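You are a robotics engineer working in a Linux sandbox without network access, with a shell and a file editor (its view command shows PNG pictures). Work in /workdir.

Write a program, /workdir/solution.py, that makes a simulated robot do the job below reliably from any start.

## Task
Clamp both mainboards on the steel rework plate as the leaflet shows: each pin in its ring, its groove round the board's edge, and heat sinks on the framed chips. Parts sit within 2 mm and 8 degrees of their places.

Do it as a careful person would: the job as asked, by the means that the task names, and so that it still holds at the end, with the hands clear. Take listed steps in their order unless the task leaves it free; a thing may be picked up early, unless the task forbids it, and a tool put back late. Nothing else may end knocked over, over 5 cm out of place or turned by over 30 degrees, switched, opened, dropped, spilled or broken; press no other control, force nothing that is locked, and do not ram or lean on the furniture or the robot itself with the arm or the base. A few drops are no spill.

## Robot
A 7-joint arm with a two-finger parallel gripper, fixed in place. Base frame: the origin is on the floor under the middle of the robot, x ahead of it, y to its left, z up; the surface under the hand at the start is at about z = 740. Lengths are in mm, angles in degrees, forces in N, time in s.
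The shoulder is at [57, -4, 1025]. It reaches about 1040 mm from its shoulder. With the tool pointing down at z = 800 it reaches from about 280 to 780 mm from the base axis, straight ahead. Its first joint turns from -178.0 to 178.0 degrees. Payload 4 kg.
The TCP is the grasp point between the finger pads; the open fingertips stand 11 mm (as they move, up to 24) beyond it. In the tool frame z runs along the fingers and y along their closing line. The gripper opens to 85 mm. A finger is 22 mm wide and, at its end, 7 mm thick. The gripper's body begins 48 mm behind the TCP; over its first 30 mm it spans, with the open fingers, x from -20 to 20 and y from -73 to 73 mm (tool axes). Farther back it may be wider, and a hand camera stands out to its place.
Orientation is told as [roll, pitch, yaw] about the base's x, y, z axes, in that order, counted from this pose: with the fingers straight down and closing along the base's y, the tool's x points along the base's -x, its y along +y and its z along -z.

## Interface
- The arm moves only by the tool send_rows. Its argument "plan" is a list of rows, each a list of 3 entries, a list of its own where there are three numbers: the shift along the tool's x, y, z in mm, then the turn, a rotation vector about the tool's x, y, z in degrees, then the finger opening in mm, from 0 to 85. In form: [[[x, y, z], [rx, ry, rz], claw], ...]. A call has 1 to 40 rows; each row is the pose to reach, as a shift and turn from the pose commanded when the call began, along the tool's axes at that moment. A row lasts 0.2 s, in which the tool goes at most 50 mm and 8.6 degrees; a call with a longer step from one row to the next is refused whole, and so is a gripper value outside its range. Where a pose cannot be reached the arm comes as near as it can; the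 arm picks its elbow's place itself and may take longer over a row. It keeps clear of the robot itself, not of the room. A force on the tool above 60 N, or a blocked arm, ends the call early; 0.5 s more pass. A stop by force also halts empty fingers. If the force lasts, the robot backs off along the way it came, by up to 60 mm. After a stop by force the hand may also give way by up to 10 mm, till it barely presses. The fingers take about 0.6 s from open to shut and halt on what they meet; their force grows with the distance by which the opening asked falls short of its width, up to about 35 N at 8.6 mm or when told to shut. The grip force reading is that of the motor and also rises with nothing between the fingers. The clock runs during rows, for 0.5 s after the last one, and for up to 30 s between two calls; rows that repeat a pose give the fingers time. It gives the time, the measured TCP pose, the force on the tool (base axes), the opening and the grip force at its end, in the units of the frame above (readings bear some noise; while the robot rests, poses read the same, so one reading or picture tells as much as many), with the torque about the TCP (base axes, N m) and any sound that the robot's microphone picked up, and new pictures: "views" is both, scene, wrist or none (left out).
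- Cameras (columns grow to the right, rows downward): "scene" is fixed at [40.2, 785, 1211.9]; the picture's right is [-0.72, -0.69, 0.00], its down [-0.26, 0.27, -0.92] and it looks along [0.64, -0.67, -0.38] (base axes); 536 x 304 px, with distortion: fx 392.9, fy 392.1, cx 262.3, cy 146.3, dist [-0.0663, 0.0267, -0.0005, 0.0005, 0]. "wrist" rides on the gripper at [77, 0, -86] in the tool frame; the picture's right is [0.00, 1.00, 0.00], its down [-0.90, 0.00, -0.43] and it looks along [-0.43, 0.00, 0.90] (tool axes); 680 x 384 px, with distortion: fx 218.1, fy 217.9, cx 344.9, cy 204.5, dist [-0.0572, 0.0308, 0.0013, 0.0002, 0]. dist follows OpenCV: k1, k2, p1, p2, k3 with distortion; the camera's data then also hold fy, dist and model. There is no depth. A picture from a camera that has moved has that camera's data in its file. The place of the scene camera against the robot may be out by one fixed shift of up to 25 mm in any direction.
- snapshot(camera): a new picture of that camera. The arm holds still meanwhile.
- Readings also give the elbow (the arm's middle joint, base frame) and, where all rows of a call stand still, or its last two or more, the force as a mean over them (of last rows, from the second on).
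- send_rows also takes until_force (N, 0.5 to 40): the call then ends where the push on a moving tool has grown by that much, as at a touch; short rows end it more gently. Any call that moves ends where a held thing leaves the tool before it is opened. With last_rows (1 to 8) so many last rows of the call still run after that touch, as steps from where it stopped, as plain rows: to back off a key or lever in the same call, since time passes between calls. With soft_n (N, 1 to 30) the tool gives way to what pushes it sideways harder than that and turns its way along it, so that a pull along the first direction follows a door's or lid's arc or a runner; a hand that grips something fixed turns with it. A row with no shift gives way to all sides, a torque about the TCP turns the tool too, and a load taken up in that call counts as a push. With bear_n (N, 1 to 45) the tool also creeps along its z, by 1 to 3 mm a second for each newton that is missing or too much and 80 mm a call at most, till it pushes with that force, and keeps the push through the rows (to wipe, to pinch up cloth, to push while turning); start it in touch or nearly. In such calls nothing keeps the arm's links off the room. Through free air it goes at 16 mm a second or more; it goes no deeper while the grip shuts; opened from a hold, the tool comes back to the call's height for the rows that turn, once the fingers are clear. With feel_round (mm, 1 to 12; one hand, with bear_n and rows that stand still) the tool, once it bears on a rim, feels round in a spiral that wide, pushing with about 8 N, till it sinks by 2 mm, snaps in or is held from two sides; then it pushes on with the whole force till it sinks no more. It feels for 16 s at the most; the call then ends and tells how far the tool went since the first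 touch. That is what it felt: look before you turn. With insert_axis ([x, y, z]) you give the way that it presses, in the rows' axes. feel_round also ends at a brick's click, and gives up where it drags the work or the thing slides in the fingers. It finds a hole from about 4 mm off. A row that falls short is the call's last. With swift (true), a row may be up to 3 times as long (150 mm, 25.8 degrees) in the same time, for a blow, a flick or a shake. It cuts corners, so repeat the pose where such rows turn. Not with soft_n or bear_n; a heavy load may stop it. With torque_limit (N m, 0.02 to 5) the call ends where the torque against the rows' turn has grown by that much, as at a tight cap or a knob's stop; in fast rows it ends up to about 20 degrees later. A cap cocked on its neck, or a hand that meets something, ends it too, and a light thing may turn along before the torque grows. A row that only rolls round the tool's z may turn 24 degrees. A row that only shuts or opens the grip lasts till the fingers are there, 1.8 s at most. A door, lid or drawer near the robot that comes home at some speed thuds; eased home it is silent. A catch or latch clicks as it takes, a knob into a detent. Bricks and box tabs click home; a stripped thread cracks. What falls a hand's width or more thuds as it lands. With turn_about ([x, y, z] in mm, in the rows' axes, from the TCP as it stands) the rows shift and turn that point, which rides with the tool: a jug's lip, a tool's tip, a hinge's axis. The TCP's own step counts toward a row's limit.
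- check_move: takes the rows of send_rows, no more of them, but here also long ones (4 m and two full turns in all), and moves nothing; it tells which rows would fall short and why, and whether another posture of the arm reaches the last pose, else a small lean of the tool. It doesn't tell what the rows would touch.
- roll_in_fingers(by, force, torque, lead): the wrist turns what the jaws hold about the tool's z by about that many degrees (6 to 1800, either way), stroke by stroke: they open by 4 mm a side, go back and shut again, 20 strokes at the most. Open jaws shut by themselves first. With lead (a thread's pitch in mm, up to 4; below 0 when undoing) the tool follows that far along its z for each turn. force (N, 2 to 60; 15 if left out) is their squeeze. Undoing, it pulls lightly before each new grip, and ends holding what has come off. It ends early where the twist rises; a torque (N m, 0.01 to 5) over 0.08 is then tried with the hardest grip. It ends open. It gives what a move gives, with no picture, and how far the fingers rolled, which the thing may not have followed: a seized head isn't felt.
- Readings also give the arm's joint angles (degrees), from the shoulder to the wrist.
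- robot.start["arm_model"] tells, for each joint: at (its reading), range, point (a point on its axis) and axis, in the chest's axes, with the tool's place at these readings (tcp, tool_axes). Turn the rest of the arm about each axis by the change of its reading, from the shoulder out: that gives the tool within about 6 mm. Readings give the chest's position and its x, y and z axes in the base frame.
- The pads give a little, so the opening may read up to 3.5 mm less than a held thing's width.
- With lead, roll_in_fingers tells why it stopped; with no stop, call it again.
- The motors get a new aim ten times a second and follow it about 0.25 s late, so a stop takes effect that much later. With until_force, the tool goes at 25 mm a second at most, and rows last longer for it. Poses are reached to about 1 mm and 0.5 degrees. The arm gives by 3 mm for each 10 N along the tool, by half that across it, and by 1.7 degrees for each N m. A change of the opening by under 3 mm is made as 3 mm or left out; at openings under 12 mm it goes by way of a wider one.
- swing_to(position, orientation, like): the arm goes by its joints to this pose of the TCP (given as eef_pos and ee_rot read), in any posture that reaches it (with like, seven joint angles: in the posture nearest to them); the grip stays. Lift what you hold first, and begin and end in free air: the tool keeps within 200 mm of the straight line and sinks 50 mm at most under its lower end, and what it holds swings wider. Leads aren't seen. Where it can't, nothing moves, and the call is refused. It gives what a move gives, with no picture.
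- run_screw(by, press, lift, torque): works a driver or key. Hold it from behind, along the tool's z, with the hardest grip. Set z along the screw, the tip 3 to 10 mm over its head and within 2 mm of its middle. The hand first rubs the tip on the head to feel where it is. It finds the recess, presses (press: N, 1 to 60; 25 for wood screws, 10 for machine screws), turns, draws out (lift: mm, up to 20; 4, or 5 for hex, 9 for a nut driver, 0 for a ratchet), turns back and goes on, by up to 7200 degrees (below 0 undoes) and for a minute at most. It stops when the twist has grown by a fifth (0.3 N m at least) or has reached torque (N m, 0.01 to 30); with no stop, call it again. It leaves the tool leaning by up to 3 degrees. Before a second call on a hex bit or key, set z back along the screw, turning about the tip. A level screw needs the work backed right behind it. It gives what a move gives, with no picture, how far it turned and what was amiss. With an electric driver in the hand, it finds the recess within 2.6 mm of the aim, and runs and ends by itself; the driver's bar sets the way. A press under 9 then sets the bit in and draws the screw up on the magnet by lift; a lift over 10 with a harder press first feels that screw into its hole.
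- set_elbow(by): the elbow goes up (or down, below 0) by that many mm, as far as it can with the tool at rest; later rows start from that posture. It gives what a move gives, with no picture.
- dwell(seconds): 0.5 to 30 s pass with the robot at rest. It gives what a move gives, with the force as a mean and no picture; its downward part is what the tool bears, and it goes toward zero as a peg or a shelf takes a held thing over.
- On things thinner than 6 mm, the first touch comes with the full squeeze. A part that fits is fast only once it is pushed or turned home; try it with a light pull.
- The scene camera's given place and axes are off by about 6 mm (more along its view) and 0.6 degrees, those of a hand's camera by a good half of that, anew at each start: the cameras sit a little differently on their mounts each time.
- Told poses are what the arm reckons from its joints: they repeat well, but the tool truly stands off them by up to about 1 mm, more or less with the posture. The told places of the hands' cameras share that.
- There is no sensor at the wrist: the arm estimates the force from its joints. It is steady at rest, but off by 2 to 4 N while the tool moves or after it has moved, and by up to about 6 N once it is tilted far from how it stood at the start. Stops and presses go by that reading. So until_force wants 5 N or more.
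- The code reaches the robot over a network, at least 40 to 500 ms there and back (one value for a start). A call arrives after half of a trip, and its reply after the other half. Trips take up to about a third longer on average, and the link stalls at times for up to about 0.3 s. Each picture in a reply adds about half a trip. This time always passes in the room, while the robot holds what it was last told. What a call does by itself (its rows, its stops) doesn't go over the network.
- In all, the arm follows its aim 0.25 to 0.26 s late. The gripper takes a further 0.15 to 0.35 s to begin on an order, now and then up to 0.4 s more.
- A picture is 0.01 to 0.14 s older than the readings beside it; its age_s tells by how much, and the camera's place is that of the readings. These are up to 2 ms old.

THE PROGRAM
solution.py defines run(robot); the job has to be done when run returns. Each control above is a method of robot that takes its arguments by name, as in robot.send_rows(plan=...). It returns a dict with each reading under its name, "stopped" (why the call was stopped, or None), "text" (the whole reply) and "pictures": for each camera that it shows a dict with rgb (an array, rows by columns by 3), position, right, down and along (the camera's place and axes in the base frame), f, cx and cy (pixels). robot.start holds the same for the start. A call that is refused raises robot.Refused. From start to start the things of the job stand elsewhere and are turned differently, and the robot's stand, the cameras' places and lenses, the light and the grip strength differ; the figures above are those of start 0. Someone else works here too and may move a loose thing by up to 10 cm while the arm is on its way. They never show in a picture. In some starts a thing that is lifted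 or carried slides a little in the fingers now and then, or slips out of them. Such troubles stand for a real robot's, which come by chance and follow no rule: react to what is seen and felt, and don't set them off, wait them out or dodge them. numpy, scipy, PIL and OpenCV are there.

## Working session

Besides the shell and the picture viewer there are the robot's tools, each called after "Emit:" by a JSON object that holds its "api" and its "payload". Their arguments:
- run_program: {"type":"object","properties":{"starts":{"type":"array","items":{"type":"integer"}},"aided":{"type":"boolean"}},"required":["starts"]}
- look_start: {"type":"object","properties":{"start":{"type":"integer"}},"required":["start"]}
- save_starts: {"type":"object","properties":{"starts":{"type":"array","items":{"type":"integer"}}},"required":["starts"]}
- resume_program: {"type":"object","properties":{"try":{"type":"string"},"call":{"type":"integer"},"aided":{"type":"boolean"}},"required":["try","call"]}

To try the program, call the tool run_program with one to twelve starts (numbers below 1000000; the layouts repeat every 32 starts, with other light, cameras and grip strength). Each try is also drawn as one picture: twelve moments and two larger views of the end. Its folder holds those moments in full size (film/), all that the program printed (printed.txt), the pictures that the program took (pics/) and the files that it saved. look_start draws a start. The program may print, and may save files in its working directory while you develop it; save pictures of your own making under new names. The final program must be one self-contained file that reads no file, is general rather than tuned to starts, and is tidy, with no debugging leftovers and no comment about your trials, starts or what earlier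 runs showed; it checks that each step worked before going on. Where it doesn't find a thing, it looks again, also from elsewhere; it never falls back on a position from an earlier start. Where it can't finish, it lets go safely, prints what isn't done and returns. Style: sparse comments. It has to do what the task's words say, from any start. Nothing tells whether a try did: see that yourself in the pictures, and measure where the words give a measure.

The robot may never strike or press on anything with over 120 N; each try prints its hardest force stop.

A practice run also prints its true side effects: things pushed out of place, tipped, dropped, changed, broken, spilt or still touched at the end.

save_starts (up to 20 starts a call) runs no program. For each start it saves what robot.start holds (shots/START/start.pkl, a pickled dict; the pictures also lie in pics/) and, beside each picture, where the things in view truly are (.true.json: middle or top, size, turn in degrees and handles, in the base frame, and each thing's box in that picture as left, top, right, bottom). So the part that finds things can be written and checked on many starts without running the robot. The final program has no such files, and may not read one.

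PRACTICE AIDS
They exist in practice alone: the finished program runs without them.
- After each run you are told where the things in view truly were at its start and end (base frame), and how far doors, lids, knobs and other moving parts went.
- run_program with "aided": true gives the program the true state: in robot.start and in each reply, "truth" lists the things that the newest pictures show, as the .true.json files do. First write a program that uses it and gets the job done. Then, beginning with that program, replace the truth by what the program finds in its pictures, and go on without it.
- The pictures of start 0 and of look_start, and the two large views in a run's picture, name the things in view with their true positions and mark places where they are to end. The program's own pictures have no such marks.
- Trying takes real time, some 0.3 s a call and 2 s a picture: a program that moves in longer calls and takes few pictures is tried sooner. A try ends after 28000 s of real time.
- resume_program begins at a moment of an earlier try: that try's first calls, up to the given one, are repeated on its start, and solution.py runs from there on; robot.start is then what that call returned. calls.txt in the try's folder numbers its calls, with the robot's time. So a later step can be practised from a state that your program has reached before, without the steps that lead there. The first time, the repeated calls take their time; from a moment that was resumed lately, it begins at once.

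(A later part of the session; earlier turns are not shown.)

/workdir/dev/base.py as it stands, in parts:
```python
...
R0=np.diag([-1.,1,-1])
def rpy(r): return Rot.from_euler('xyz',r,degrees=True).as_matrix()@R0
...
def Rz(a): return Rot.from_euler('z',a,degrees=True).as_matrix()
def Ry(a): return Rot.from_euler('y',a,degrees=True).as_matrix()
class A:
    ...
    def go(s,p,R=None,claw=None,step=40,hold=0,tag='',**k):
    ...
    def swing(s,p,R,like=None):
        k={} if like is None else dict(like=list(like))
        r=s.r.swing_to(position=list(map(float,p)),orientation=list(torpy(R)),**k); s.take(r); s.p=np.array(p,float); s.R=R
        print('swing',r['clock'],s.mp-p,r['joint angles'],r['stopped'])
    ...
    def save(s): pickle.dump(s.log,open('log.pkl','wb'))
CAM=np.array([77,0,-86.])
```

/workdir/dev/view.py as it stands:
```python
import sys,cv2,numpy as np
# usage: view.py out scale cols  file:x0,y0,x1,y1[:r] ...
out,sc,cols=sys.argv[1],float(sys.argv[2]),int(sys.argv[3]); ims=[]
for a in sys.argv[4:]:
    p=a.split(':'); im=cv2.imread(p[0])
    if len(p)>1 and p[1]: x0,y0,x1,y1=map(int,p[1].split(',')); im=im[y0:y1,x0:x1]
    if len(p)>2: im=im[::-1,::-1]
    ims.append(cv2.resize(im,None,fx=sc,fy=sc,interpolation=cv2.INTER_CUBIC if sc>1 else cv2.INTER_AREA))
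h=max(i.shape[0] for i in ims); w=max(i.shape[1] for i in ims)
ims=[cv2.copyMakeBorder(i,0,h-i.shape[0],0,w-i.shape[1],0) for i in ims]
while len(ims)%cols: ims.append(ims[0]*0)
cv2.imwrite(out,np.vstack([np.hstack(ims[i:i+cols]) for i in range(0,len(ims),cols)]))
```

View /workdir/pics/a.png

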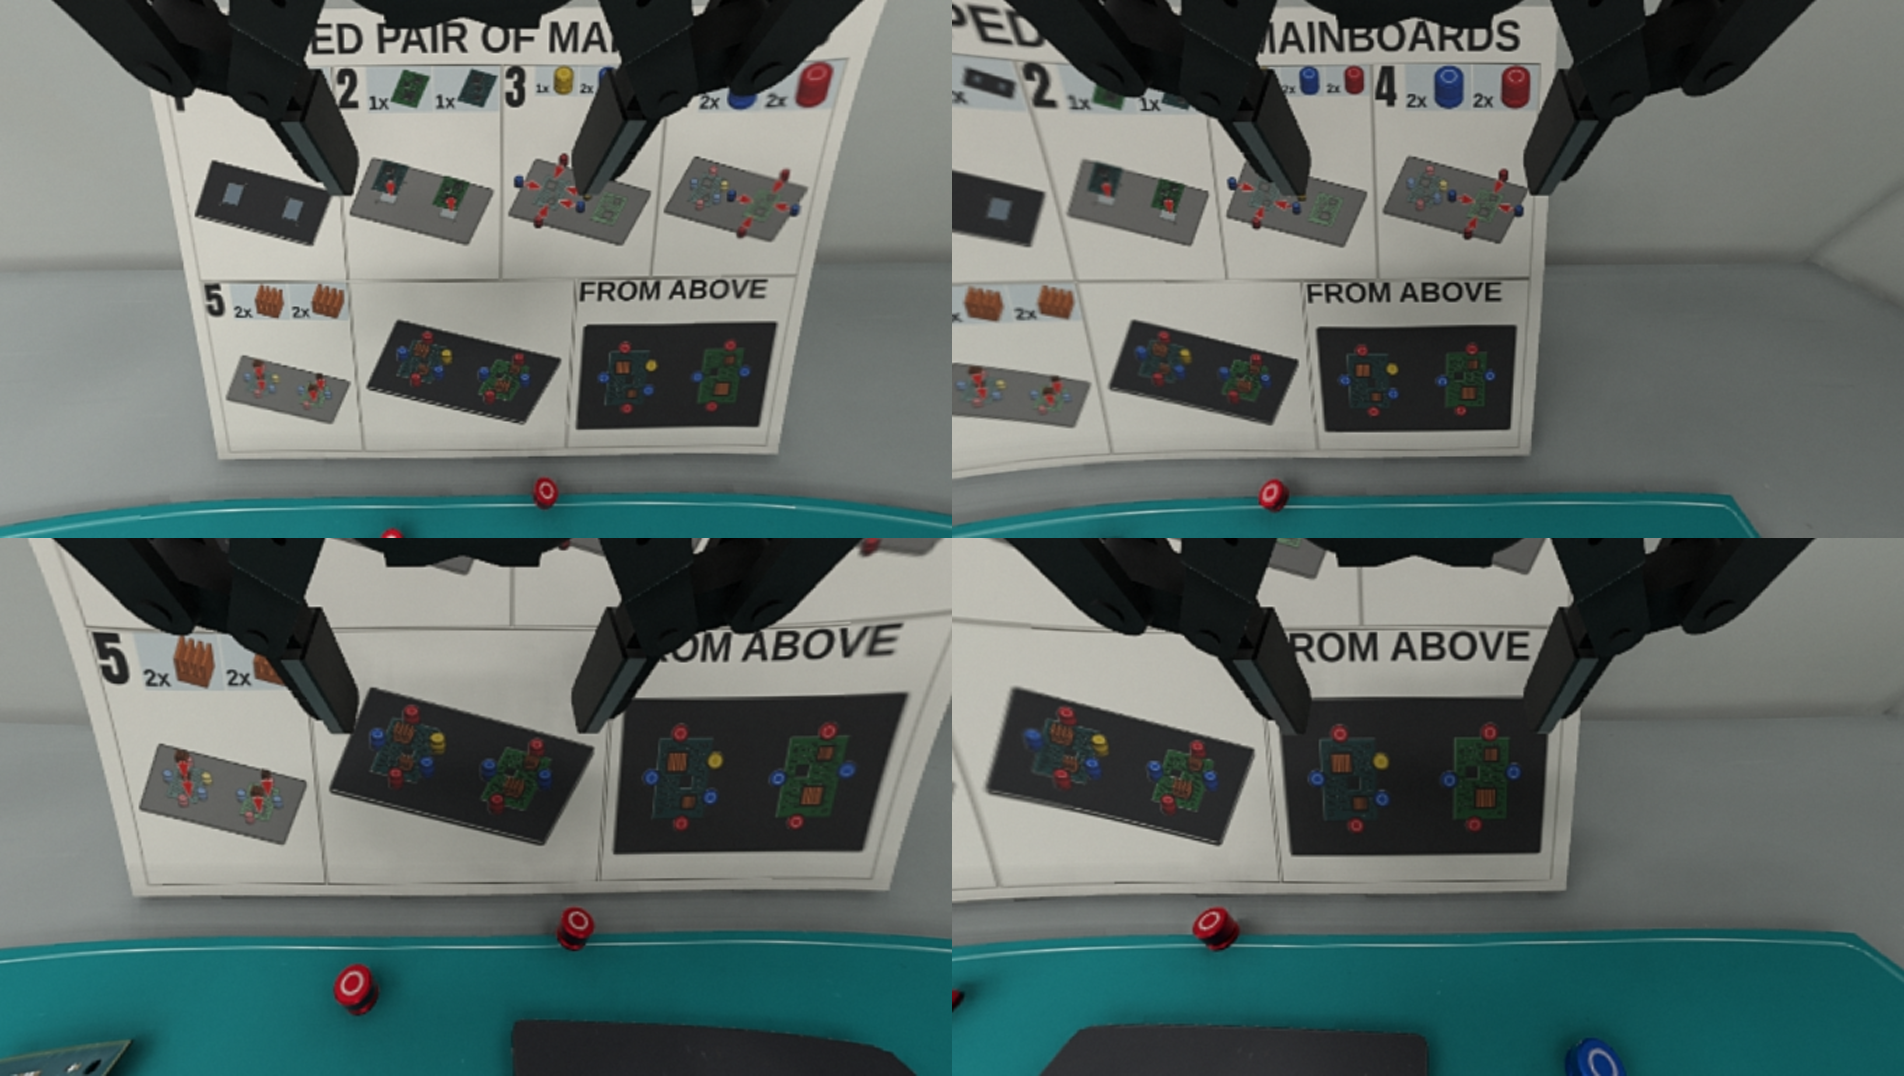

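View /workdir/pics/b.png

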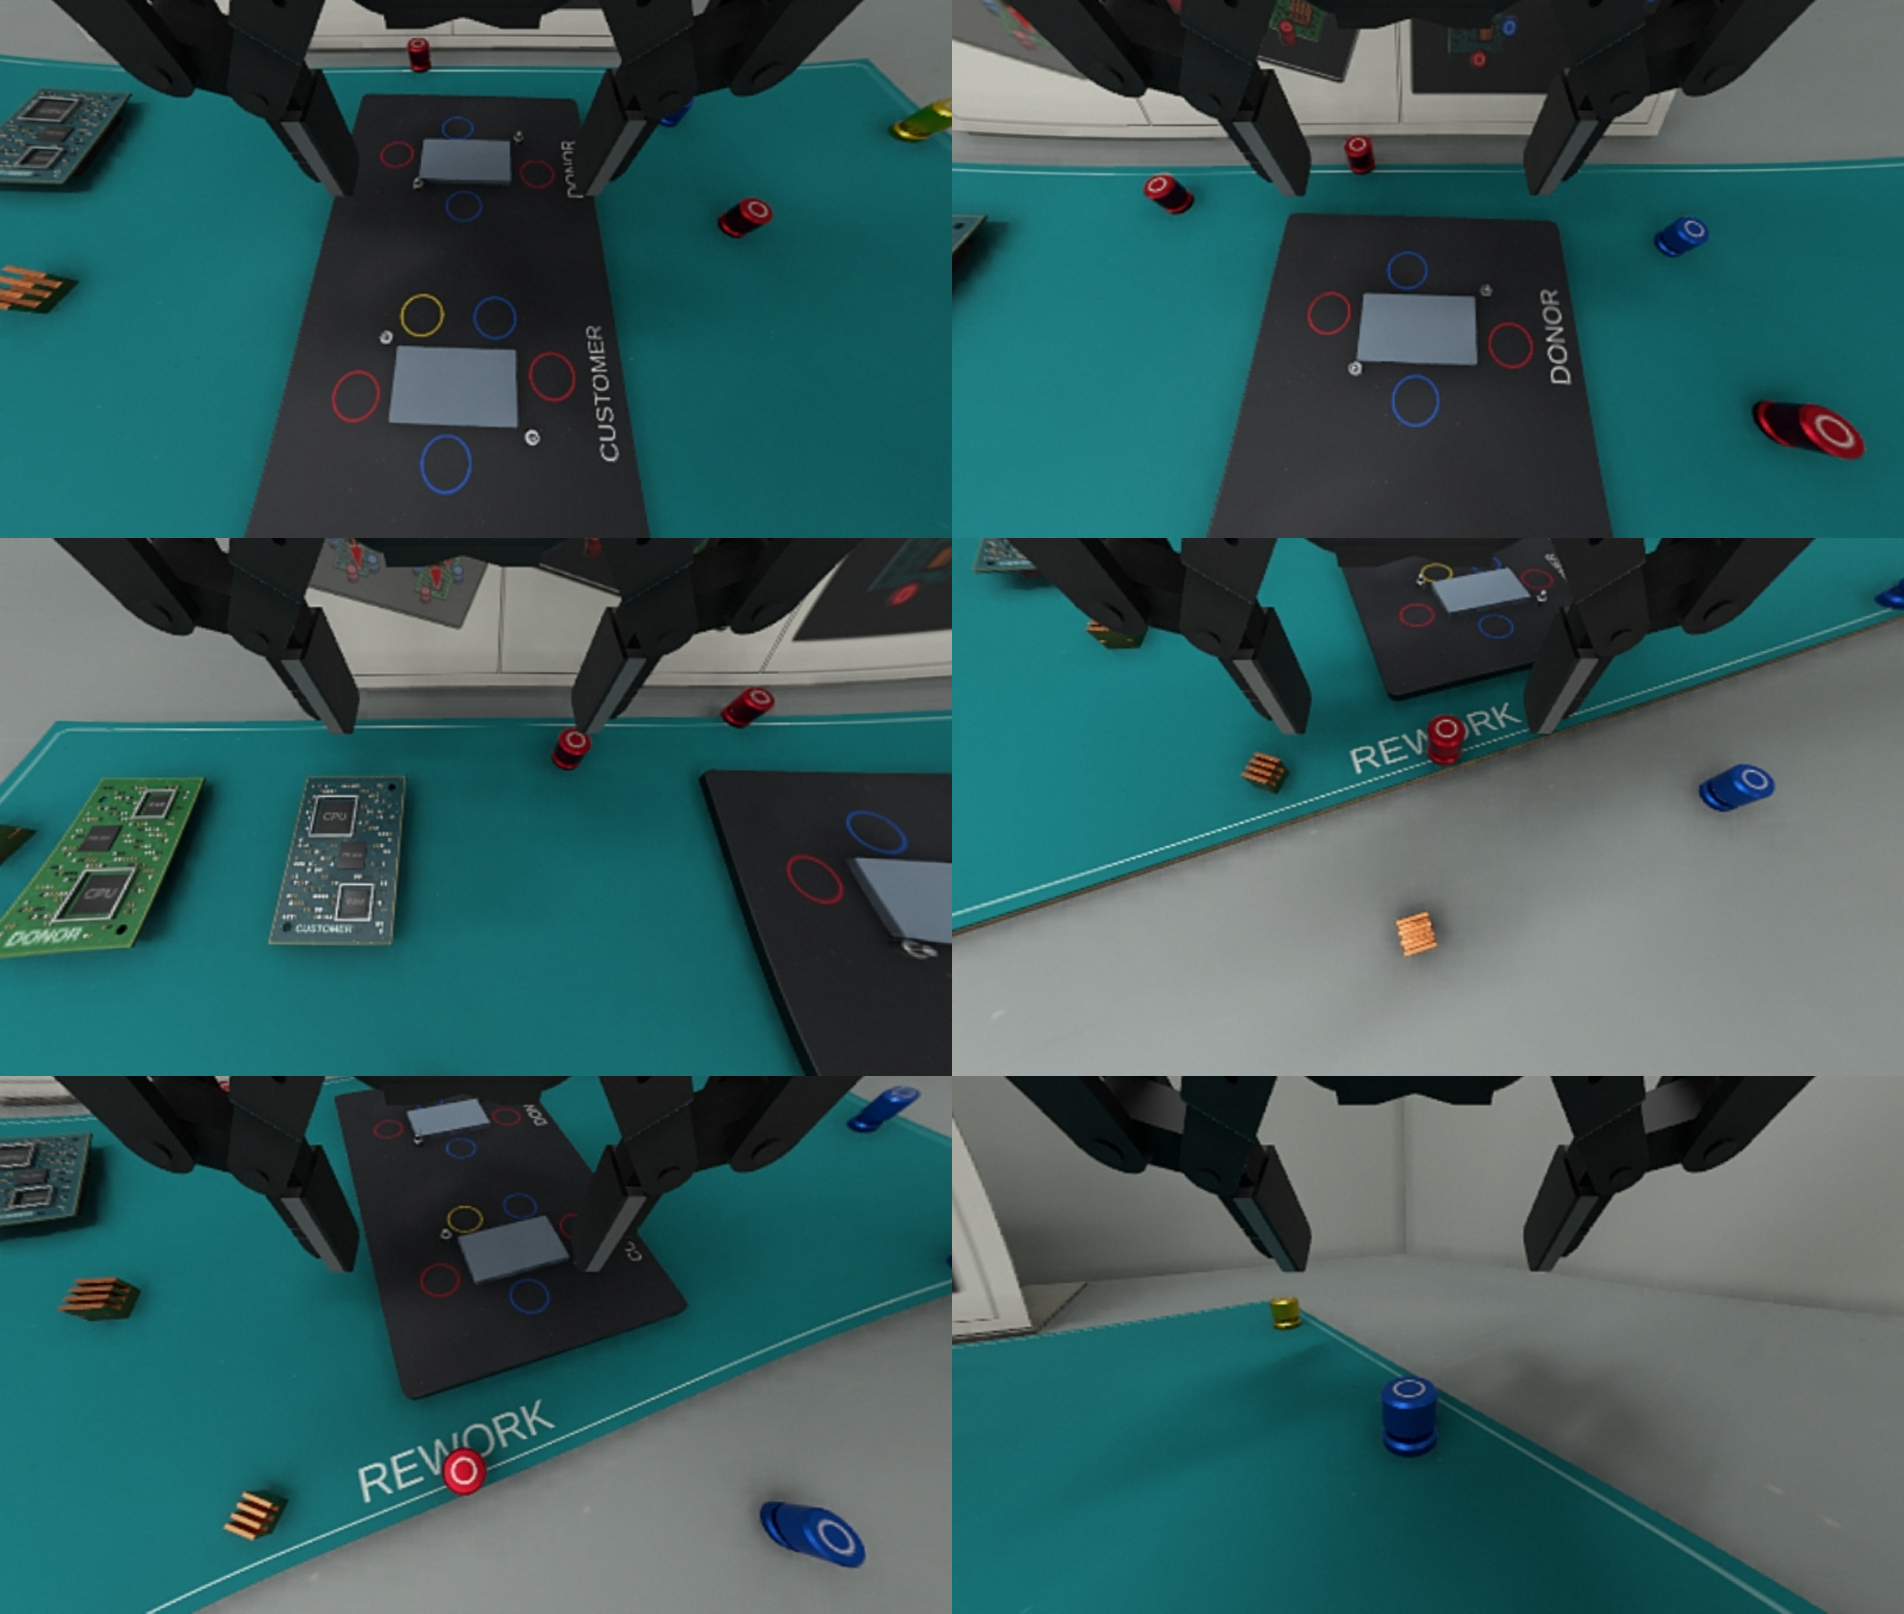

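```bash
cd /workdir; P=runs/004_start0/pics; python3 dev/view.py pics/a.png 5 2 $P/007_wrist.png:250,140,460,280:r $P/020_wrist.png:380,80,680,230:r $P/015_wrist.png:260,20,470,190:r $P/033_wrist.png:300,90,410,190:r
python3 - <<'E'
exec(open('dev/base.py').read())
L=pickle.load(open('runs/004_start0/log.pkl','rb'))
for tag,d in L:
    if 'eef_pos' in d: p=np.array(d['eef_pos']);R=rpy(d['ee_rot'])
    if 'wrist' in d.get('pictures',{}):
        w=d['pictures']['wrist']; C=np.c_[w['right'],w['down'],w['along']]
        print(tag,R.T@(w['position']-p),Rot.from_matrix(R.T@C).as_euler('zyx',degrees=True),w['age_s'])
print(L[1][1].keys(), L[1][1]['text'])
E
```

```text
 [ 76.85   0.18 -85.93] [ 89.97 -25.51  -0.07] 0.05
leaf [ 76.89   0.17 -86.17] [ 90.   -25.48  -0.01] 0.047
leafU [ 77.04   0.62 -86.03] [ 90.   -25.48  -0.01] 0.023
leafL [ 76.71   0.3  -86.31] [ 90.07 -25.43   0.02] 0.033
leafU [ 76.8    0.22 -86.12] [ 90.04 -25.41   0.01] 0.041
leafL [ 76.85   0.4  -86.26] [ 90.08 -25.42   0.01] 0.04
plate [ 76.95   0.38 -86.14] [ 90.07 -25.47  -0.04] 0.041
plate [ 77.05   0.15 -86.34] [ 89.99 -25.44  -0.03] 0.051
cust [ 76.7    0.27 -86.07] [ 89.96 -25.47  -0.07] 0.042
don [ 76.83   0.65 -86.11] [ 90.04 -25.51  -0.01] 0.044
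sink [ 77.28   0.63 -85.94] [ 89.98 -25.49   0.01] 0.024
pin [ 76.91   0.62 -86.14] [ 89.96 -25.48  -0.07] 0.036
pinside [ 77.11   0.03 -86.45] [ 89.99 -25.48   0.04] 0.037
dict_keys(['stopped', 'text', 'clock', 'eef_pos', 'ee_rot', 'force', 'mean force', 'moment', 'opening', 'grip_force', 'joint angles', 'elbow', "joints allow a turn about the tool's z of", 'chest position', 'chest axes', 'truth', 'pictures']) clock: 2.8
eef_pos: [729.3, 165.2, 953.7]
ee_rot: [0.1, -30.2, -0.2]
force: [0.4, -0.9, -1.5]
mean force: [0.46, -0.93, -1.42]
moment: [0.01, 0.04, 0.17]
opening: 85.2
grip_force: 0.0
joint angles: [-9.4, 49.2, -55.0, 76.9, 66.6, 55.3, 121.5]
elbow: [369.0, -59.1, 1304.0]
joints allow a turn about the tool's z of: [360.0, -50.0]
chest position: [-0.0, 0.0, 1024.8]
chest axes: [[1.0, 0.0, 0.0], [0.0, 1.0, 0.0], [0.0, 0.0, 1.0]]
```

View /workdir/pics/a.png

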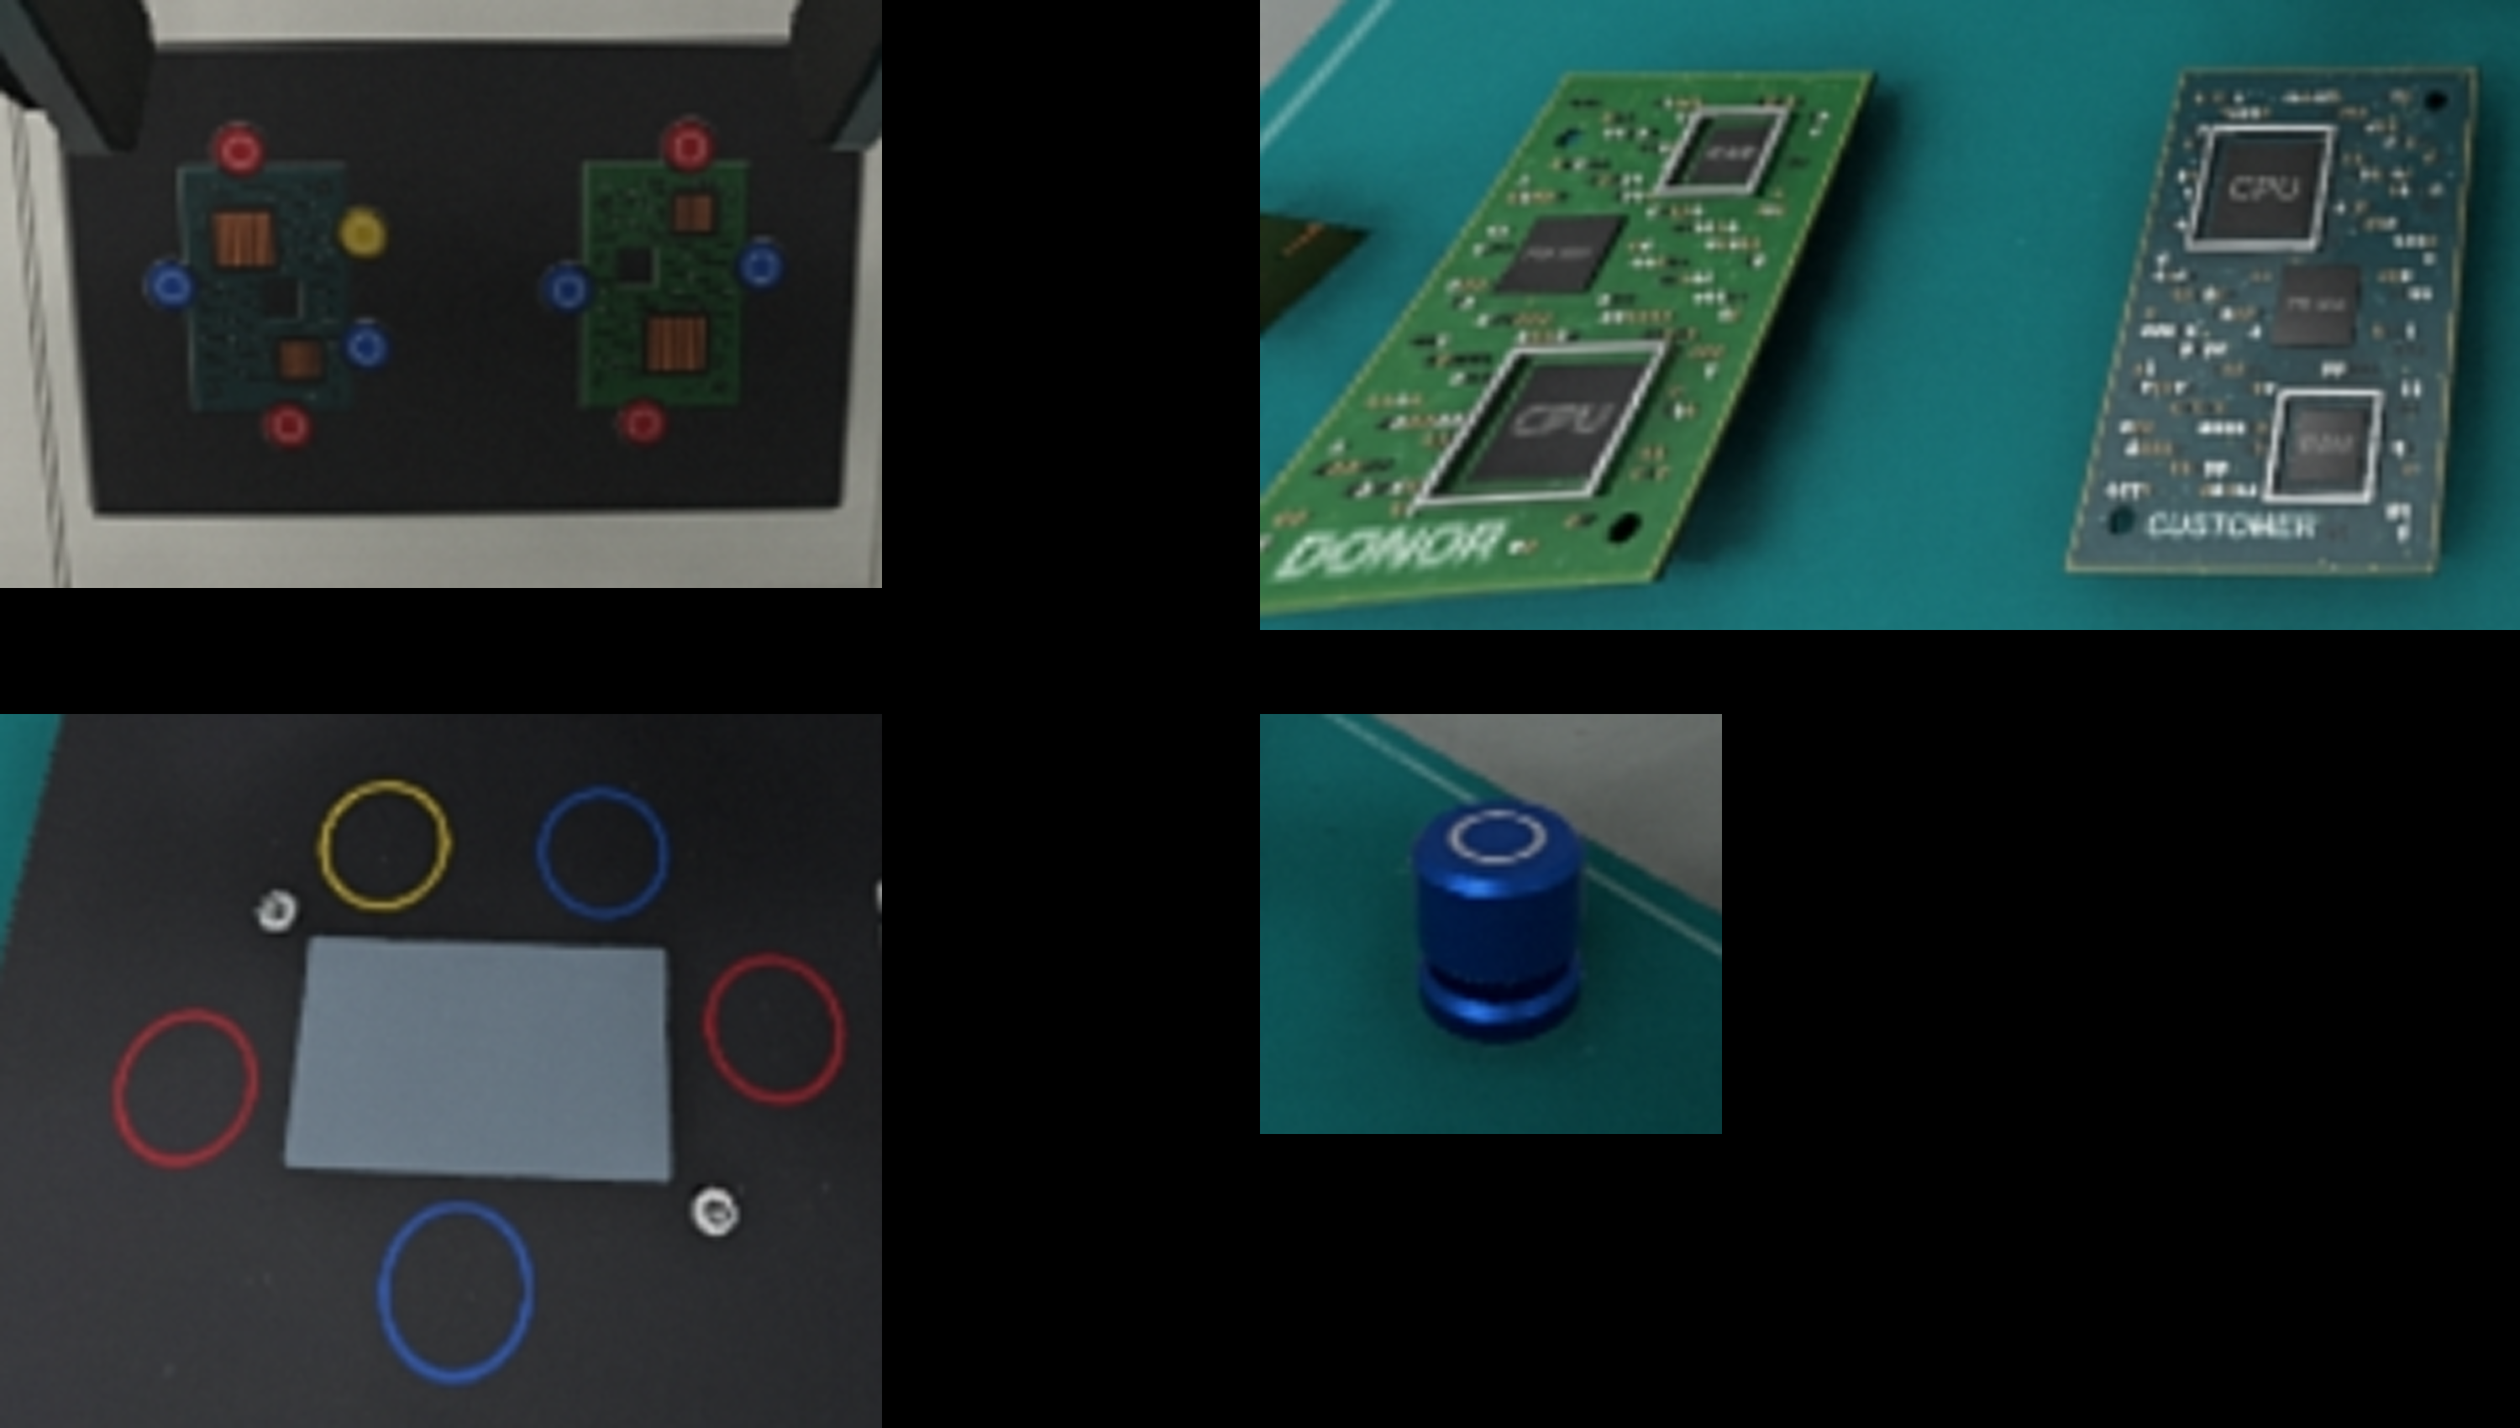

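```bash
cd /workdir; cat >> dev/base.py <<'E'
def Rx(a): return Rot.from_euler('x',a,degrees=True).as_matrix()
def ori(yaw,tilt=0,toward=0):
    t=np.radians(toward)
    return Rot.from_rotvec(np.radians(tilt)*np.array([np.sin(t),-np.cos(t),0])).as_matrix()@Rz(yaw)@R0
class Kin:
    def __init__(s,st):
        m=st['arm_model']; s.at=np.array(m['at']); o=np.array(st['chest position'])
        s.pt=np.array(m['point'])+o; s.ax=np.array(m['axis']); s.ax/=np.linalg.norm(s.ax,axis=1)[:,None]
        s.tcp=np.array(m['tcp'])+o; s.R=Rot.from_matrix(np.array(m['tool_axes']).T).as_matrix()
    def fk(s,q):
        Rs=Rot.from_rotvec(s.ax*np.radians(q-s.at)[:,None]).as_matrix()
        R=np.eye(3); t=np.zeros(3); P=[];W=[]
        for i in range(7):
            P.append(R@s.pt[i]+t); W.append(R@s.ax[i])
            t=t+R@(s.pt[i]-Rs[i]@s.pt[i]); R=R@Rs[i]
        return R@s.tcp+t,R@s.R,np.array(P),np.array(W)
    def ik(s,p,R,q=None):
        if q is None:
            az=np.degrees(np.arctan2(p[1],p[0]-60)); yaw=np.degrees(np.arctan2(-R[0,1],R[1,1]))
            q=np.array([az,50,0,70,0,60,(yaw-az)%360-180.])
        q=np.array(q,float); f=[0,1,3,4,5,6]
        for _ in range(40):
            a,B,P,W=s.fk(q); e=np.r_[p-a,300*Rot.from_matrix(R@B.T).as_rotvec()]
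            if np.linalg.norm(e)<.1: return q
            J=np.c_[np.cross(W,a-P),300*W].T[:,f]
            d=np.degrees(np.linalg.solve(J.T@J+100*np.eye(6),J.T@e)); q[f]+=d*min(1,25/abs(d).max())
        return None
E
cat > dev/e2.py <<'E'
def run(robot):
    a=A(robot); k=Kin(robot.start)
    T=robot.start['truth']; f=lambda n:[t for t in T if n in t['name']]
    pl=f('plate')[0]; c=np.array(pl['centre']); 
    def sw(p,R,tag):
        q=k.ik(np.array(p,float),R); print(tag,'ik',q)
        a.swing(p,R,q); a.go(p,R,hold=2,tag=tag,views='wrist')
    def look(t,R,d,tag,off=14):
        v=R@Ry(-off)@np.array([0,0,1.])
        sw(np.array(t)-v*d-R@CAM,R,tag)
    try:
        sw([480,100,1000],ori(180),'high')
        for yaw,tilt,tow,d in ((180,0,0,230),(90,0,0,230),(60,0,0,180),(270,0,0,230),(320,0,0,180),(180,25,0,220),(180,15,180,220),(135,20,90,200),(225,20,-90,200)):
            look(c,ori(yaw,tilt,tow),d,'plate')
        for sgn in (-1,1):
            cc=c+Rz(pl['yaw'])@[sgn*55,0,0]
            for yaw in (90,180,270):
                look(cc,ori(yaw),150,'pad')
        a.go(a.p+[0,0,60])
        for n in ('customer','donor'):
            b=np.array(f(n)[0]['centre'])
            for yaw,tilt in ((180,10),(100,12),(290,15)):
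                look(b,ori(yaw,tilt,30),150,n)
        sw([380,-200,900],ori(180),'fing')
        for w in (70,56,46,30,22,16,11):
            a.go(a.p,claw=w,hold=5,tag='fing%d'%w,views='wrist')
        for w in (16,46,85):
            a.go([380,-200,780],claw=w,hold=4)
            a.go([380,-200,745],step=2,until_force=6,tag='touch%d'%w)
            r=robot.dwell(seconds=.5); print(r['eef_pos'],r.get('mean force'))
        a.go([380,-200,900])
    finally:
        a.save()
E
cat dev/base.py dev/e2.py > solution.py
python3 - <<'E'
exec(open('dev/base.py').read())
L=pickle.load(open('runs/004_start0/log.pkl','rb'))
k=Kin(L[0][1])
for tag,d in L:
    if 'eef_pos' in d:
        p,R,_,_=k.fk(np.array(d['joint angles'])); print(p-d['eef_pos'],Rot.from_matrix(R@rpy(d['ee_rot']).T).as_rotvec(degrees=True),k.ik(np.array(d['eef_pos']),rpy(d['ee_rot'])))
print(ori(180,20,0)[:,2])
E
```

```text
[-0.16 -0.45 -0.14] [ 0.01 -0.04  0.05] [ 16.38   7.59   0.    89.85   0.13  82.49 163.7 ]
[ 0.31 -0.48 -0.08] [ 0.    0.   -0.02] [ 17.69  37.58   0.    78.25  15.04  36.1  152.17]
[ 0.23  0.16 -0.11] [ 0.01 -0.04 -0.02] [  8.22  46.55   0.    56.15   4.15  52.67 169.93]
[-0.1  -0.77  0.15] [-0.08  0.03 -0.07] [  8.51  49.84   0.    70.91   5.98  34.61 167.35]
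[-0.57  0.33 -0.34] [-0.05  0.12  0.08] [ 21.44  53.28   0.    42.38   9.99  61.19 155.48]
[ 0.18 -0.76  0.15] [-0.02  0.01 -0.1 ] [ 22.1   55.25   0.    58.98  13.18  43.1  150.1 ]
[-0.16 -0.28 -0.7 ] [-0.01  0.03  0.08] [ 16.3   39.48   0.    76.83  -0.12  63.34 163.75]
[ 0.41 -0.47 -0.49] [ 0.04 -0.02 -0.12] [ 15.92  49.24   0.    78.16   0.16  52.53 164.08]
[-0.15  0.17  0.43] [-0.    0.02  0.1 ] [ 13.79  60.52   0.    52.63   0.13  66.78 166.16]
[ 0.3  -0.13  0.16] [ 0.02 -0.04  0.02] [ 27.22  82.52   0.     3.    -0.08  94.2  152.68]
[ 0.1  -0.59 -0.3 ] [-0.11 -0.02 -0.04] [ 27.9   82.53   0.     3.07  -0.18  93.62 153.49]
[ 0.13  0.5  -0.45] [0.1  0.05 0.  ] [ 34.39  37.22   0.    81.15   0.28  61.45 125.27]
[-0.02 -0.03  0.14] [-0.02 -0.06  0.07] [ 29.55  41.1    0.   104.     0.14  34.84 130.23]
[-0.5  -0.47 -0.58] [-0.06  0.13  0.02] [ 29.09  27.33   0.    99.45   0.19  53.09 130.69]
[-0.29 -0.18 -0.38] [-0.05 -0.01  0.13] [ 22.42  43.08   0.    94.91   0.21  42.01 137.32]
[-0.21  0.33 -0.02] [0.   0.08 0.01] [-11.73  33.31   0.    88.41  -0.09  58.17 171.68]
[-0.18 -0.18  0.44] [-0.12 -0.03  0.  ] [  2.05  44.45   0.   124.16 128.28  37.38  12.72]
[ 0.34  0.   -0.94]
```

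Emit:
{"api": "run_program", "payload": {"starts": [16], "aided": true}}

```text
start 16: the program ran to its end; ended at 226 s after 64 calls; force stops 0; side effects: none; picture: runs/005_start16/film.png
truly, at the start (base frame, mm): customer mainboard middle [665.0, 235.0, 756.0], turned -90.0 degrees; donor mainboard middle [665.0, 330.0, 756.0], turned -90.0 degrees; steel rework plate middle [575.0, 65.0, 753.0], turned -90.0 degrees; red clamp pin middle [675.0, -37.0, 754.0], turned -17.0 degrees; red clamp pin middle [673.0, -82.0, 754.0], turned 108.0 degrees; blue clamp pin middle [471.0, 168.0, 754.0], turned -102.0 degrees; blue clamp pin middle [673.0, -259.0, 754.0], turned 50.0 degrees; yellow clamp pin middle [638.0, -164.0, 754.0], turned 29.0 degrees; red clamp pin middle [516.0, -252.0, 754.0], turned 113.0 degrees; red clamp pin middle [709.0, -14.0, 754.0], turned 14.0 degrees; blue clamp pin middle [739.0, 35.0, 754.0], turned 60.0 degrees; blue clamp pin middle [429.0, -195.0, 748.0], turned 171.0 degrees; large heat sink middle [560.0, 267.0, 751.0], turned 68.0 degrees; small heat sink middle [457.0, 372.0, 751.0], turned -42.0 degrees; large heat sink middle [545.0, 324.0, 751.0], turned 4.0 degrees; small heat sink middle [350.0, 131.0, 745.0], turned -168.0 degrees
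truly, at the end (base frame, mm): customer mainboard middle [665.0, 235.0, 756.0], turned -90.0 degrees; donor mainboard middle [665.0, 330.0, 756.0], turned -90.0 degrees; steel rework plate middle [575.0, 65.0, 753.0], turned -90.0 degrees; red clamp pin middle [675.0, -37.0, 754.0], turned -17.0 degrees; red clamp pin middle [673.0, -82.0, 754.0], turned 108.0 degrees; blue clamp pin middle [471.0, 168.0, 754.0], turned -102.0 degrees; blue clamp pin middle [673.0, -259.0, 754.0], turned 50.0 degrees; yellow clamp pin middle [638.0, -164.0, 754.0], turned 29.0 degrees; red clamp pin middle [516.0, -252.0, 754.0], turned 113.0 degrees; red clamp pin middle [709.0, -14.0, 754.0], turned 14.0 degrees; blue clamp pin middle [739.0, 35.0, 754.0], turned 60.0 degrees; blue clamp pin middle [429.0, -195.0, 748.0], turned 171.0 degrees; large heat sink middle [560.0, 267.0, 751.0], turned 68.0 degrees; small heat sink middle [457.0, 372.0, 751.0], turned -42.0 degrees; large heat sink middle [545.0, 324.0, 751.0], turned 4.0 degrees; small heat sink middle [350.0, 131.0, 745.0], turned -168.0 degrees
6, 36.7, 0.8, 119.8, -1.3, 23.3, 33.6] stopped in row 10: the force on the tool changed by as much as was asked; the commanded pose now lies on the row's line, as far along as the tool got
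[380.6, -200.1, 764.3] [0.0, 1.03, 1.88]
 t 211.4 go [ 380. -200.  780.] err [-0.6  0.4 -0.3] rerr [0. 0. 0.] F [-0.4, 0.2, -0.3] op 46.0 0.0 q [-31.6, 34.4, 0.9, 119.6, -1.2, 25.8, 33.5] None
clock: 214.7
eef_pos: [379.6, -199.7, 761.6]
ee_rot: [0.0, 0.2, -179.9]
force: [-0.1, 0.1, 1.6]
moment: [-0.08, 0.29, -0.01]
opening: 46.0
grip_force: 0.1
joint angles: [-31.7, 37.0, 0.7, 120.0, -1.3, 22.8, 33.6]
elbow: [273.0, -138.0, 1361.0]
joints allow a turn about the tool's z of: [270.0, -210.0]
chest position: [0.0, 0.1, 1024.9]
chest axes: [[1.0, 0.0, 0.0], [0.0, 1.0, 0.0], [0.0, 0.0, 1.0]]
stopped in row 11: the force on the tool changed by as much as was asked; the commanded pose now lies on the row's line, as far along as the tool got
touch46 t 214.7 go [ 380. -200.  745.] err [-0.4  0.3 16.6] rerr [0.1 0.  0. ] F [-0.1, 0.1, 1.6] op 46.0 0.1 q [-31.7, 37.0, 0.7, 120.0, -1.3, 22.8, 33.6] stopped in row 11: the force on the tool changed by as much as was asked; the commanded pose now lies on the row's line, as far along as the tool got
[379.7, -199.7, 761.6] [-0.08, 0.19, 1.36]
 t 218.0 go [ 380. -200.  780.] err [-0.1 -0.4  0.1] rerr [-0.1 -0.  -0. ] F [0.0, 0.4, -0.2] op 85.2 0.1 q [-31.7, 34.4, 0.8, 119.5, -1.1, 25.9, 33.5] None
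clock: 222.2
eef_pos: [380.0, -200.1, 750.9]
ee_rot: [0.0, 0.1, -179.9]
force: [0.5, -0.8, 2.6]
moment: [0.37, 0.28, -0.04]
opening: 85.2
grip_force: 0.5
joint angles: [-31.8, 38.6, 0.6, 120.1, -1.2, 21.1, 33.5]
elbow: [279.8, -142.8, 1352.9]
joints allow a turn about the tool's z of: [270.0, -210.0]
chest position: [0.0, 0.1, 1024.9]
chest axes: [[1.0, 0.0, 0.0], [0.0, 1.0, 0.0], [0.0, 0.0, 1.0]]
stopped in row 17: the force on the tool changed by as much as was asked; the commanded pose now lies on the row's line, as far along as the tool got
touch85 t 222.2 go [ 380. -200.  745.] err [ 0.  -0.1  5.9] rerr [-0.   0.1  0. ] F [0.5, -0.8, 2.6] op 85.2 0.5 q [-31.8, 38.6, 0.6, 120.1, -1.2, 21.1, 33.5] stopped in row 17: the force on the tool changed by as much as was asked; the commanded pose now lies on the row's line, as far along as the tool got
[380.1, -200.1, 750.9] [0.6, -0.69, 2.33]
 t 225.4 go [ 380. -200.  900.] err [-0.3 -0.1 -0.3] rerr [-0.1 -0.1 -0. ] F [0.4, -0.2, -0.1] op 85.2 0.0 q [-31.6, 19.8, 0.9, 112.4, -0.5, 47.6, 32.9] None
```

```bash
cd /workdir; grep -E "^(swing|high|plate|pad|cust|don|fing|touch|\[)" runs/005_start16/printed.txt | cut -c1-210 | head -42; grep touch runs/005_start16/printed.txt | cut -c1-130; ls runs/005_start16/pics | grep png | tr '\n' ' '
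```

```text
high ik [ 13.21  19.17   0.    91.87  -0.    68.96 -13.2 ]
swing 8.3 [0.  0.1 0. ] [13.1, 19.2, -0.5, 91.8, 0.4, 69.0, -13.7] None
high t 9.7 go [ 480.  100. 1000.] err [-0.1  0.1  0. ] rerr [-0.2 -0.1 -0. ] F [-0.4, -0.4, -0.1] op 85.2 0.1 q [13.0, 19.2, -0.5, 91.8, 0.4, 69.0, -13.7] None
plate ik [ 7.34 34.08  0.   89.46 -0.   56.46 -7.34]
swing 11.6 [ 0.26 -0.   -0.97] [7.5, 34.2, 0.4, 89.3, -0.3, 56.6, -7.1] None
plate t 13.1 go [553.64  65.   890.17] err [ 0.16 -0.2   0.13] rerr [-0.  -0.1  0. ] F [0.0, -1.1, 0.2] op 85.2 0.1 q [7.6, 34.1, 0.4, 89.5, -0.2, 56.4, -7.2] None
plate ik [  9.37  36.88   0.    84.09  -0.    59.03 -99.37]
swing 18.9 [-0.2   0.24  0.03] [10.3, 36.8, 1.4, 84.2, -0.8, 59.0, -98.7] None
plate t 20.4 go [575.    86.36 890.17] err [-0.1   0.34  0.13] rerr [-0.1 -0.1  0.1] F [-1.3, -1.5, -0.6] op 85.2 0.1 q [10.3, 36.8, 1.4, 84.2, -0.8, 59.0, -98.6] None
plate ik [   9.88   42.57    0.     83.18   -0.     54.26 -129.88]
swing 23.2 [-0.03 -0.27 -0.55] [11.6, 42.7, 2.9, 83.0, -2.3, 54.6, -127.8] None
plate t 24.9 go [591.73  93.97 841.65] err [-0.03 -0.27 -0.25] rerr [-0.12  0.19  0.3 ] F [-0.4, -1.0, 2.1] op 85.2 0.0 q [11.6, 42.6, 2.9, 83.0, -2.3, 54.6, -127.8] None
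plate ik [ 4.69 36.26  0.   85.29 -0.   58.45 85.31]
swing 36.8 [-0.1   0.36  0.03] [3.3, 36.3, -2.3, 85.4, 1.6, 58.3, 83.6] None
plate t 38.2 go [575.    43.64 890.17] err [-0.1   0.36  0.03] rerr [-0.  -0.1 -0.3] F [0.8, 0.1, -0.6] op 85.2 0.1 q [3.3, 36.3, -2.3, 85.4, 1.6, 58.3, 83.6] None
plate ik [  4.46  42.84   0.    82.59  -0.    54.57 135.54]
swing 41.9 [-0.43 -0.1  -0.45] [3.7, 43.0, -1.2, 82.5, 1.0, 54.7, 134.7] None
plate t 43.4 go [600.63  43.5  841.65] err [-0.43 -0.1  -0.15] rerr [ 0.06  0.08 -0.1 ] F [-0.3, -0.7, 0.2] op 85.2 0.1 q [3.7, 42.9, -1.2, 82.5, 1.0, 54.7, 134.7] None
plate ik [ 11.64  22.63   0.   128.07  45.81   6.82 -56.19]
swing 54.3 [-0.38 -0.    0.13] [12.8, 22.5, 1.2, 128.1, 43.4, 6.7, -54.0] None
plate t 55.7 go [499.58  65.   858.47] err [-0.38 -0.1   0.03] rerr [-0.18  0.   -0.08] F [1.3, -0.3, 0.1] op 85.2 0.2 q [12.8, 22.5, 1.2, 128.1, 43.4, 6.7, -54.0] None
plate ik [ 6.   49.04  0.   63.3  -1.57 82.59 -5.59]
swing 60.7 [0.38 0.   0.02] [5.7, 49.1, -0.6, 63.2, -1.2, 82.6, -6.0] None
plate t 62.2 go [585.02  65.   882.28] err [0.18 0.2  0.22] rerr [ 0.  -0.  -0.1] F [0.2, 0.5, 1.3] op 85.2 0.1 q [5.7, 49.0, -0.6, 63.3, -1.2, 82.6, -6.0] None
plate ik [ -6.93  38.     0.    92.52 -24.61  54.6  -22.77]
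swing 64.8 [-0.77  0.24  0.34] [-6.8, 37.9, 0.3, 92.7, -24.9, 54.6, -22.8] None
plate t 66.4 go [554.77  47.06 861.46] err [-0.07  0.14  0.24] rerr [-0.02  0.03 -0.07] F [0.1, -0.5, 1.5] op 85.2 0.0 q [-6.7, 38.0, 0.3, 92.5, -24.8, 54.6, -22.8] None
plate ik [20.74 41.34  0.   85.49 21.19 62.21 12.81]
swing 69.9 [ 0.23  0.06 -0.16] [20.6, 41.4, -0.5, 85.4, 21.8, 62.4, 12.4] None
plate t 71.5 go [554.77  82.94 861.46] err [ 0.03 -0.04 -0.26] rerr [-0.33 -0.03  0.15] F [-1.2, 0.4, -0.4] op 85.2 0.2 q [20.6, 41.4, -0.5, 85.5, 21.8, 62.4, 12.3] None
pad ik [  17.19   44.95    0.     84.71   -0.     50.34 -107.18]
swing 78.7 [ 0.2  -0.01 -0.34] [18.2, 45.0, 1.7, 84.7, -1.4, 50.4, -105.9] None
pad t 80.2 go [575.   160.71 812.54] err [ 0.2  -0.01 -0.24] rerr [-0.1 -0.1  0.2] F [-0.5, -1.0, 1.2] op 85.2 0.0 q [18.2, 45.0, 1.7, 84.7, -1.4, 50.4, -105.9] None
pad ik [ 14.04  39.93   0.    95.9   -0.    44.18 -14.03]
swing 86.1 [0.31 0.2  0.16] [13.9, 39.9, -0.3, 95.9, 0.4, 44.1, -14.4] None
pad t 87.5 go [534.29 120.   812.54] err [ 0.21  0.3  -0.04] rerr [-0.1 -0.1 -0. ] F [0.4, 1.1, 0.4] op 85.2 0.0 q [13.9, 39.9, -0.3, 95.9, 0.4, 44.1, -14.4] None
pad ik [ 8.6  43.05  0.   88.94 -0.   48.   81.4 ]
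swing 93.6 [ 0.    0.31 -0.24] [9.0, 43.1, 0.6, 89.0, -0.4, 47.9, 81.8] None
pad t 95.1 go [575.    79.29 812.54] err [ 0.    0.41 -0.14] rerr [-0.1 -0.1  0.1] F [-1.1, 0.5, 0.1] op 85.2 0.0 q [9.0, 43.0, 0.6, 89.0, -0.4, 47.9, 81.7] None
pad ik [  5.47  42.7    0.    89.73  -0.    47.57 -95.47]
swing 105.1 [ 0.3  -0.21  0.36] [6.4, 42.6, 1.8, 89.8, -1.9, 47.5, -93.7] None
pad t 106.6 go [575.    50.71 812.54] err [ 0.3  -0.31  0.26] rerr [ 0.2 -0.1  0.2] F [-0.4, 0.4, 0.0] op 85.2 0.2 q [6.4, 42.6, 1.8, 89.8, -1.9, 47.5, -93.7] None
touch16 t 208.2 go [ 380. -200.  745.] err [ 0.6 -0.1 19.3] rerr [-0.1 -0.2  0.1] F [0.1, 1.0, 2.1] op 16.1 0.1 q [-31.6, 36.7, 0.
touch46 t 214.7 go [ 380. -200.  745.] err [-0.4  0.3 16.6] rerr [0.1 0.  0. ] F [-0.1, 0.1, 1.6] op 46.0 0.1 q [-31.7, 37.0, 0.7,
touch85 t 222.2 go [ 380. -200.  745.] err [ 0.  -0.1  5.9] rerr [-0.   0.1  0. ] F [0.5, -0.8, 2.6] op 85.2 0.5 q [-31.8, 38.6, 0
000_scene.png 000_wrist.png 003_wrist.png 005_wrist.png 008_wrist.png 010_wrist.png 014_wrist.png 017_wrist.png 020_wrist.png 023_wrist.png 025_wrist.png 028_wrist.png 032_wrist.png 035_wrist.png 038_wrist.png 041_wrist.png 044_wrist.png 047_wrist.png 051_wrist.png 054_wrist.png 057_wrist.png 060_wrist.png 062_wrist.png 065_wrist.png 067_wrist.png 068_wrist.png 070_wrist.png 071_wrist.png 072_wrist.png 073_wrist.png 075_wrist.png 076_wrist.png 
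```

```bash
cd /workdir; cat > dev/camlib.py <<'E'
exec(open('/workdir/dev/base.py').read())
class View:
    def __init__(s,w,fix=None):
        s.rgb=w['rgb']; s.w=w
        s.C0=Rot.from_matrix(np.c_[w['right'],w['down'],w['along']]).as_matrix(); s.o0=np.array(w['position'],float)
        s.K=np.array([[w['f'],0,w['cx']],[0,w['fy'],w['cy']],[0,0,1]]); s.dist=np.array(w['dist'],float)
        s.set(np.zeros(6) if fix is None else fix)
    def set(s,fix):
        s.o=s.o0+s.C0@fix[:3]; s.C=s.C0@Rot.from_rotvec(fix[3:6],degrees=True).as_matrix()
    def proj(s,P):
        c=(np.asarray(P,float)-s.o)@s.C; x=c[...,0]/c[...,2]; y=c[...,1]/c[...,2]
        k1,k2,p1,p2,k3=s.dist; r=x*x+y*y; g=1+r*(k1+r*(k2+r*k3))
        return np.stack([s.K[0,0]*(x*g+2*p1*x*y+p2*(r+2*x*x))+s.K[0,2],s.K[1,1]*(y*g+p1*(r+2*y*y)+2*p2*x*y)+s.K[1,2]],-1)
    def ray(s,uv):
        u=cv2.undistortPointsIter(np.asarray(uv,float).reshape(-1,1,2),s.K,s.dist,None,None,(3,30,1e-6)).reshape(-1,2)
        return np.c_[u,np.ones(len(u))]@s.C.T
    def onz(s,uv,z):
        d=s.ray(uv); return s.o+d*((z-s.o[2])/d[:,2])[:,None]
    def rect(s,c,yaw,w,h,res):
        X,Y=np.meshgrid(np.arange(-w/2,w/2+1e-6,res),-np.arange(-h/2,h/2+1e-6,res))
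        P=np.stack([X,Y,X*0],-1)@Rz(yaw).T+c
        m=s.proj(P).astype(np.float32)
        return cv2.remap(s.rgb,m[...,0],m[...,1],cv2.INTER_CUBIC)
def views(run,tag=None):
    L=pickle.load(open(f'/workdir/runs/{run}/log.pkl','rb'))
    return [(t,View(d['pictures']['wrist']),d) for t,d in L if 'wrist' in d.get('pictures',{}) and (tag is None or t in tag)]
def mont(ims,cols,out):
    ims=list(ims); h=max(i.shape[0] for i in ims); w=max(i.shape[1] for i in ims)
    ims=[cv2.copyMakeBorder(np.ascontiguousarray(i),0,h-i.shape[0],0,w-i.shape[1],0) for i in ims]
    while len(ims)%cols: ims.append(ims[0]*0)
    cv2.imwrite(out,np.vstack([np.hstack(ims[i:i+cols]) for i in range(0,len(ims),cols)])[...,::-1])
E
python3 - <<'E'
exec(open('dev/camlib.py').read())
V=views('005_start16',['plate','pad'])
mont([v.rect([575,65,752],-90,240,150,.4) for t,v,d in V[:6]+V[9:15:2]],3,'pics/a.png')
E
```

```text
(no output)
```

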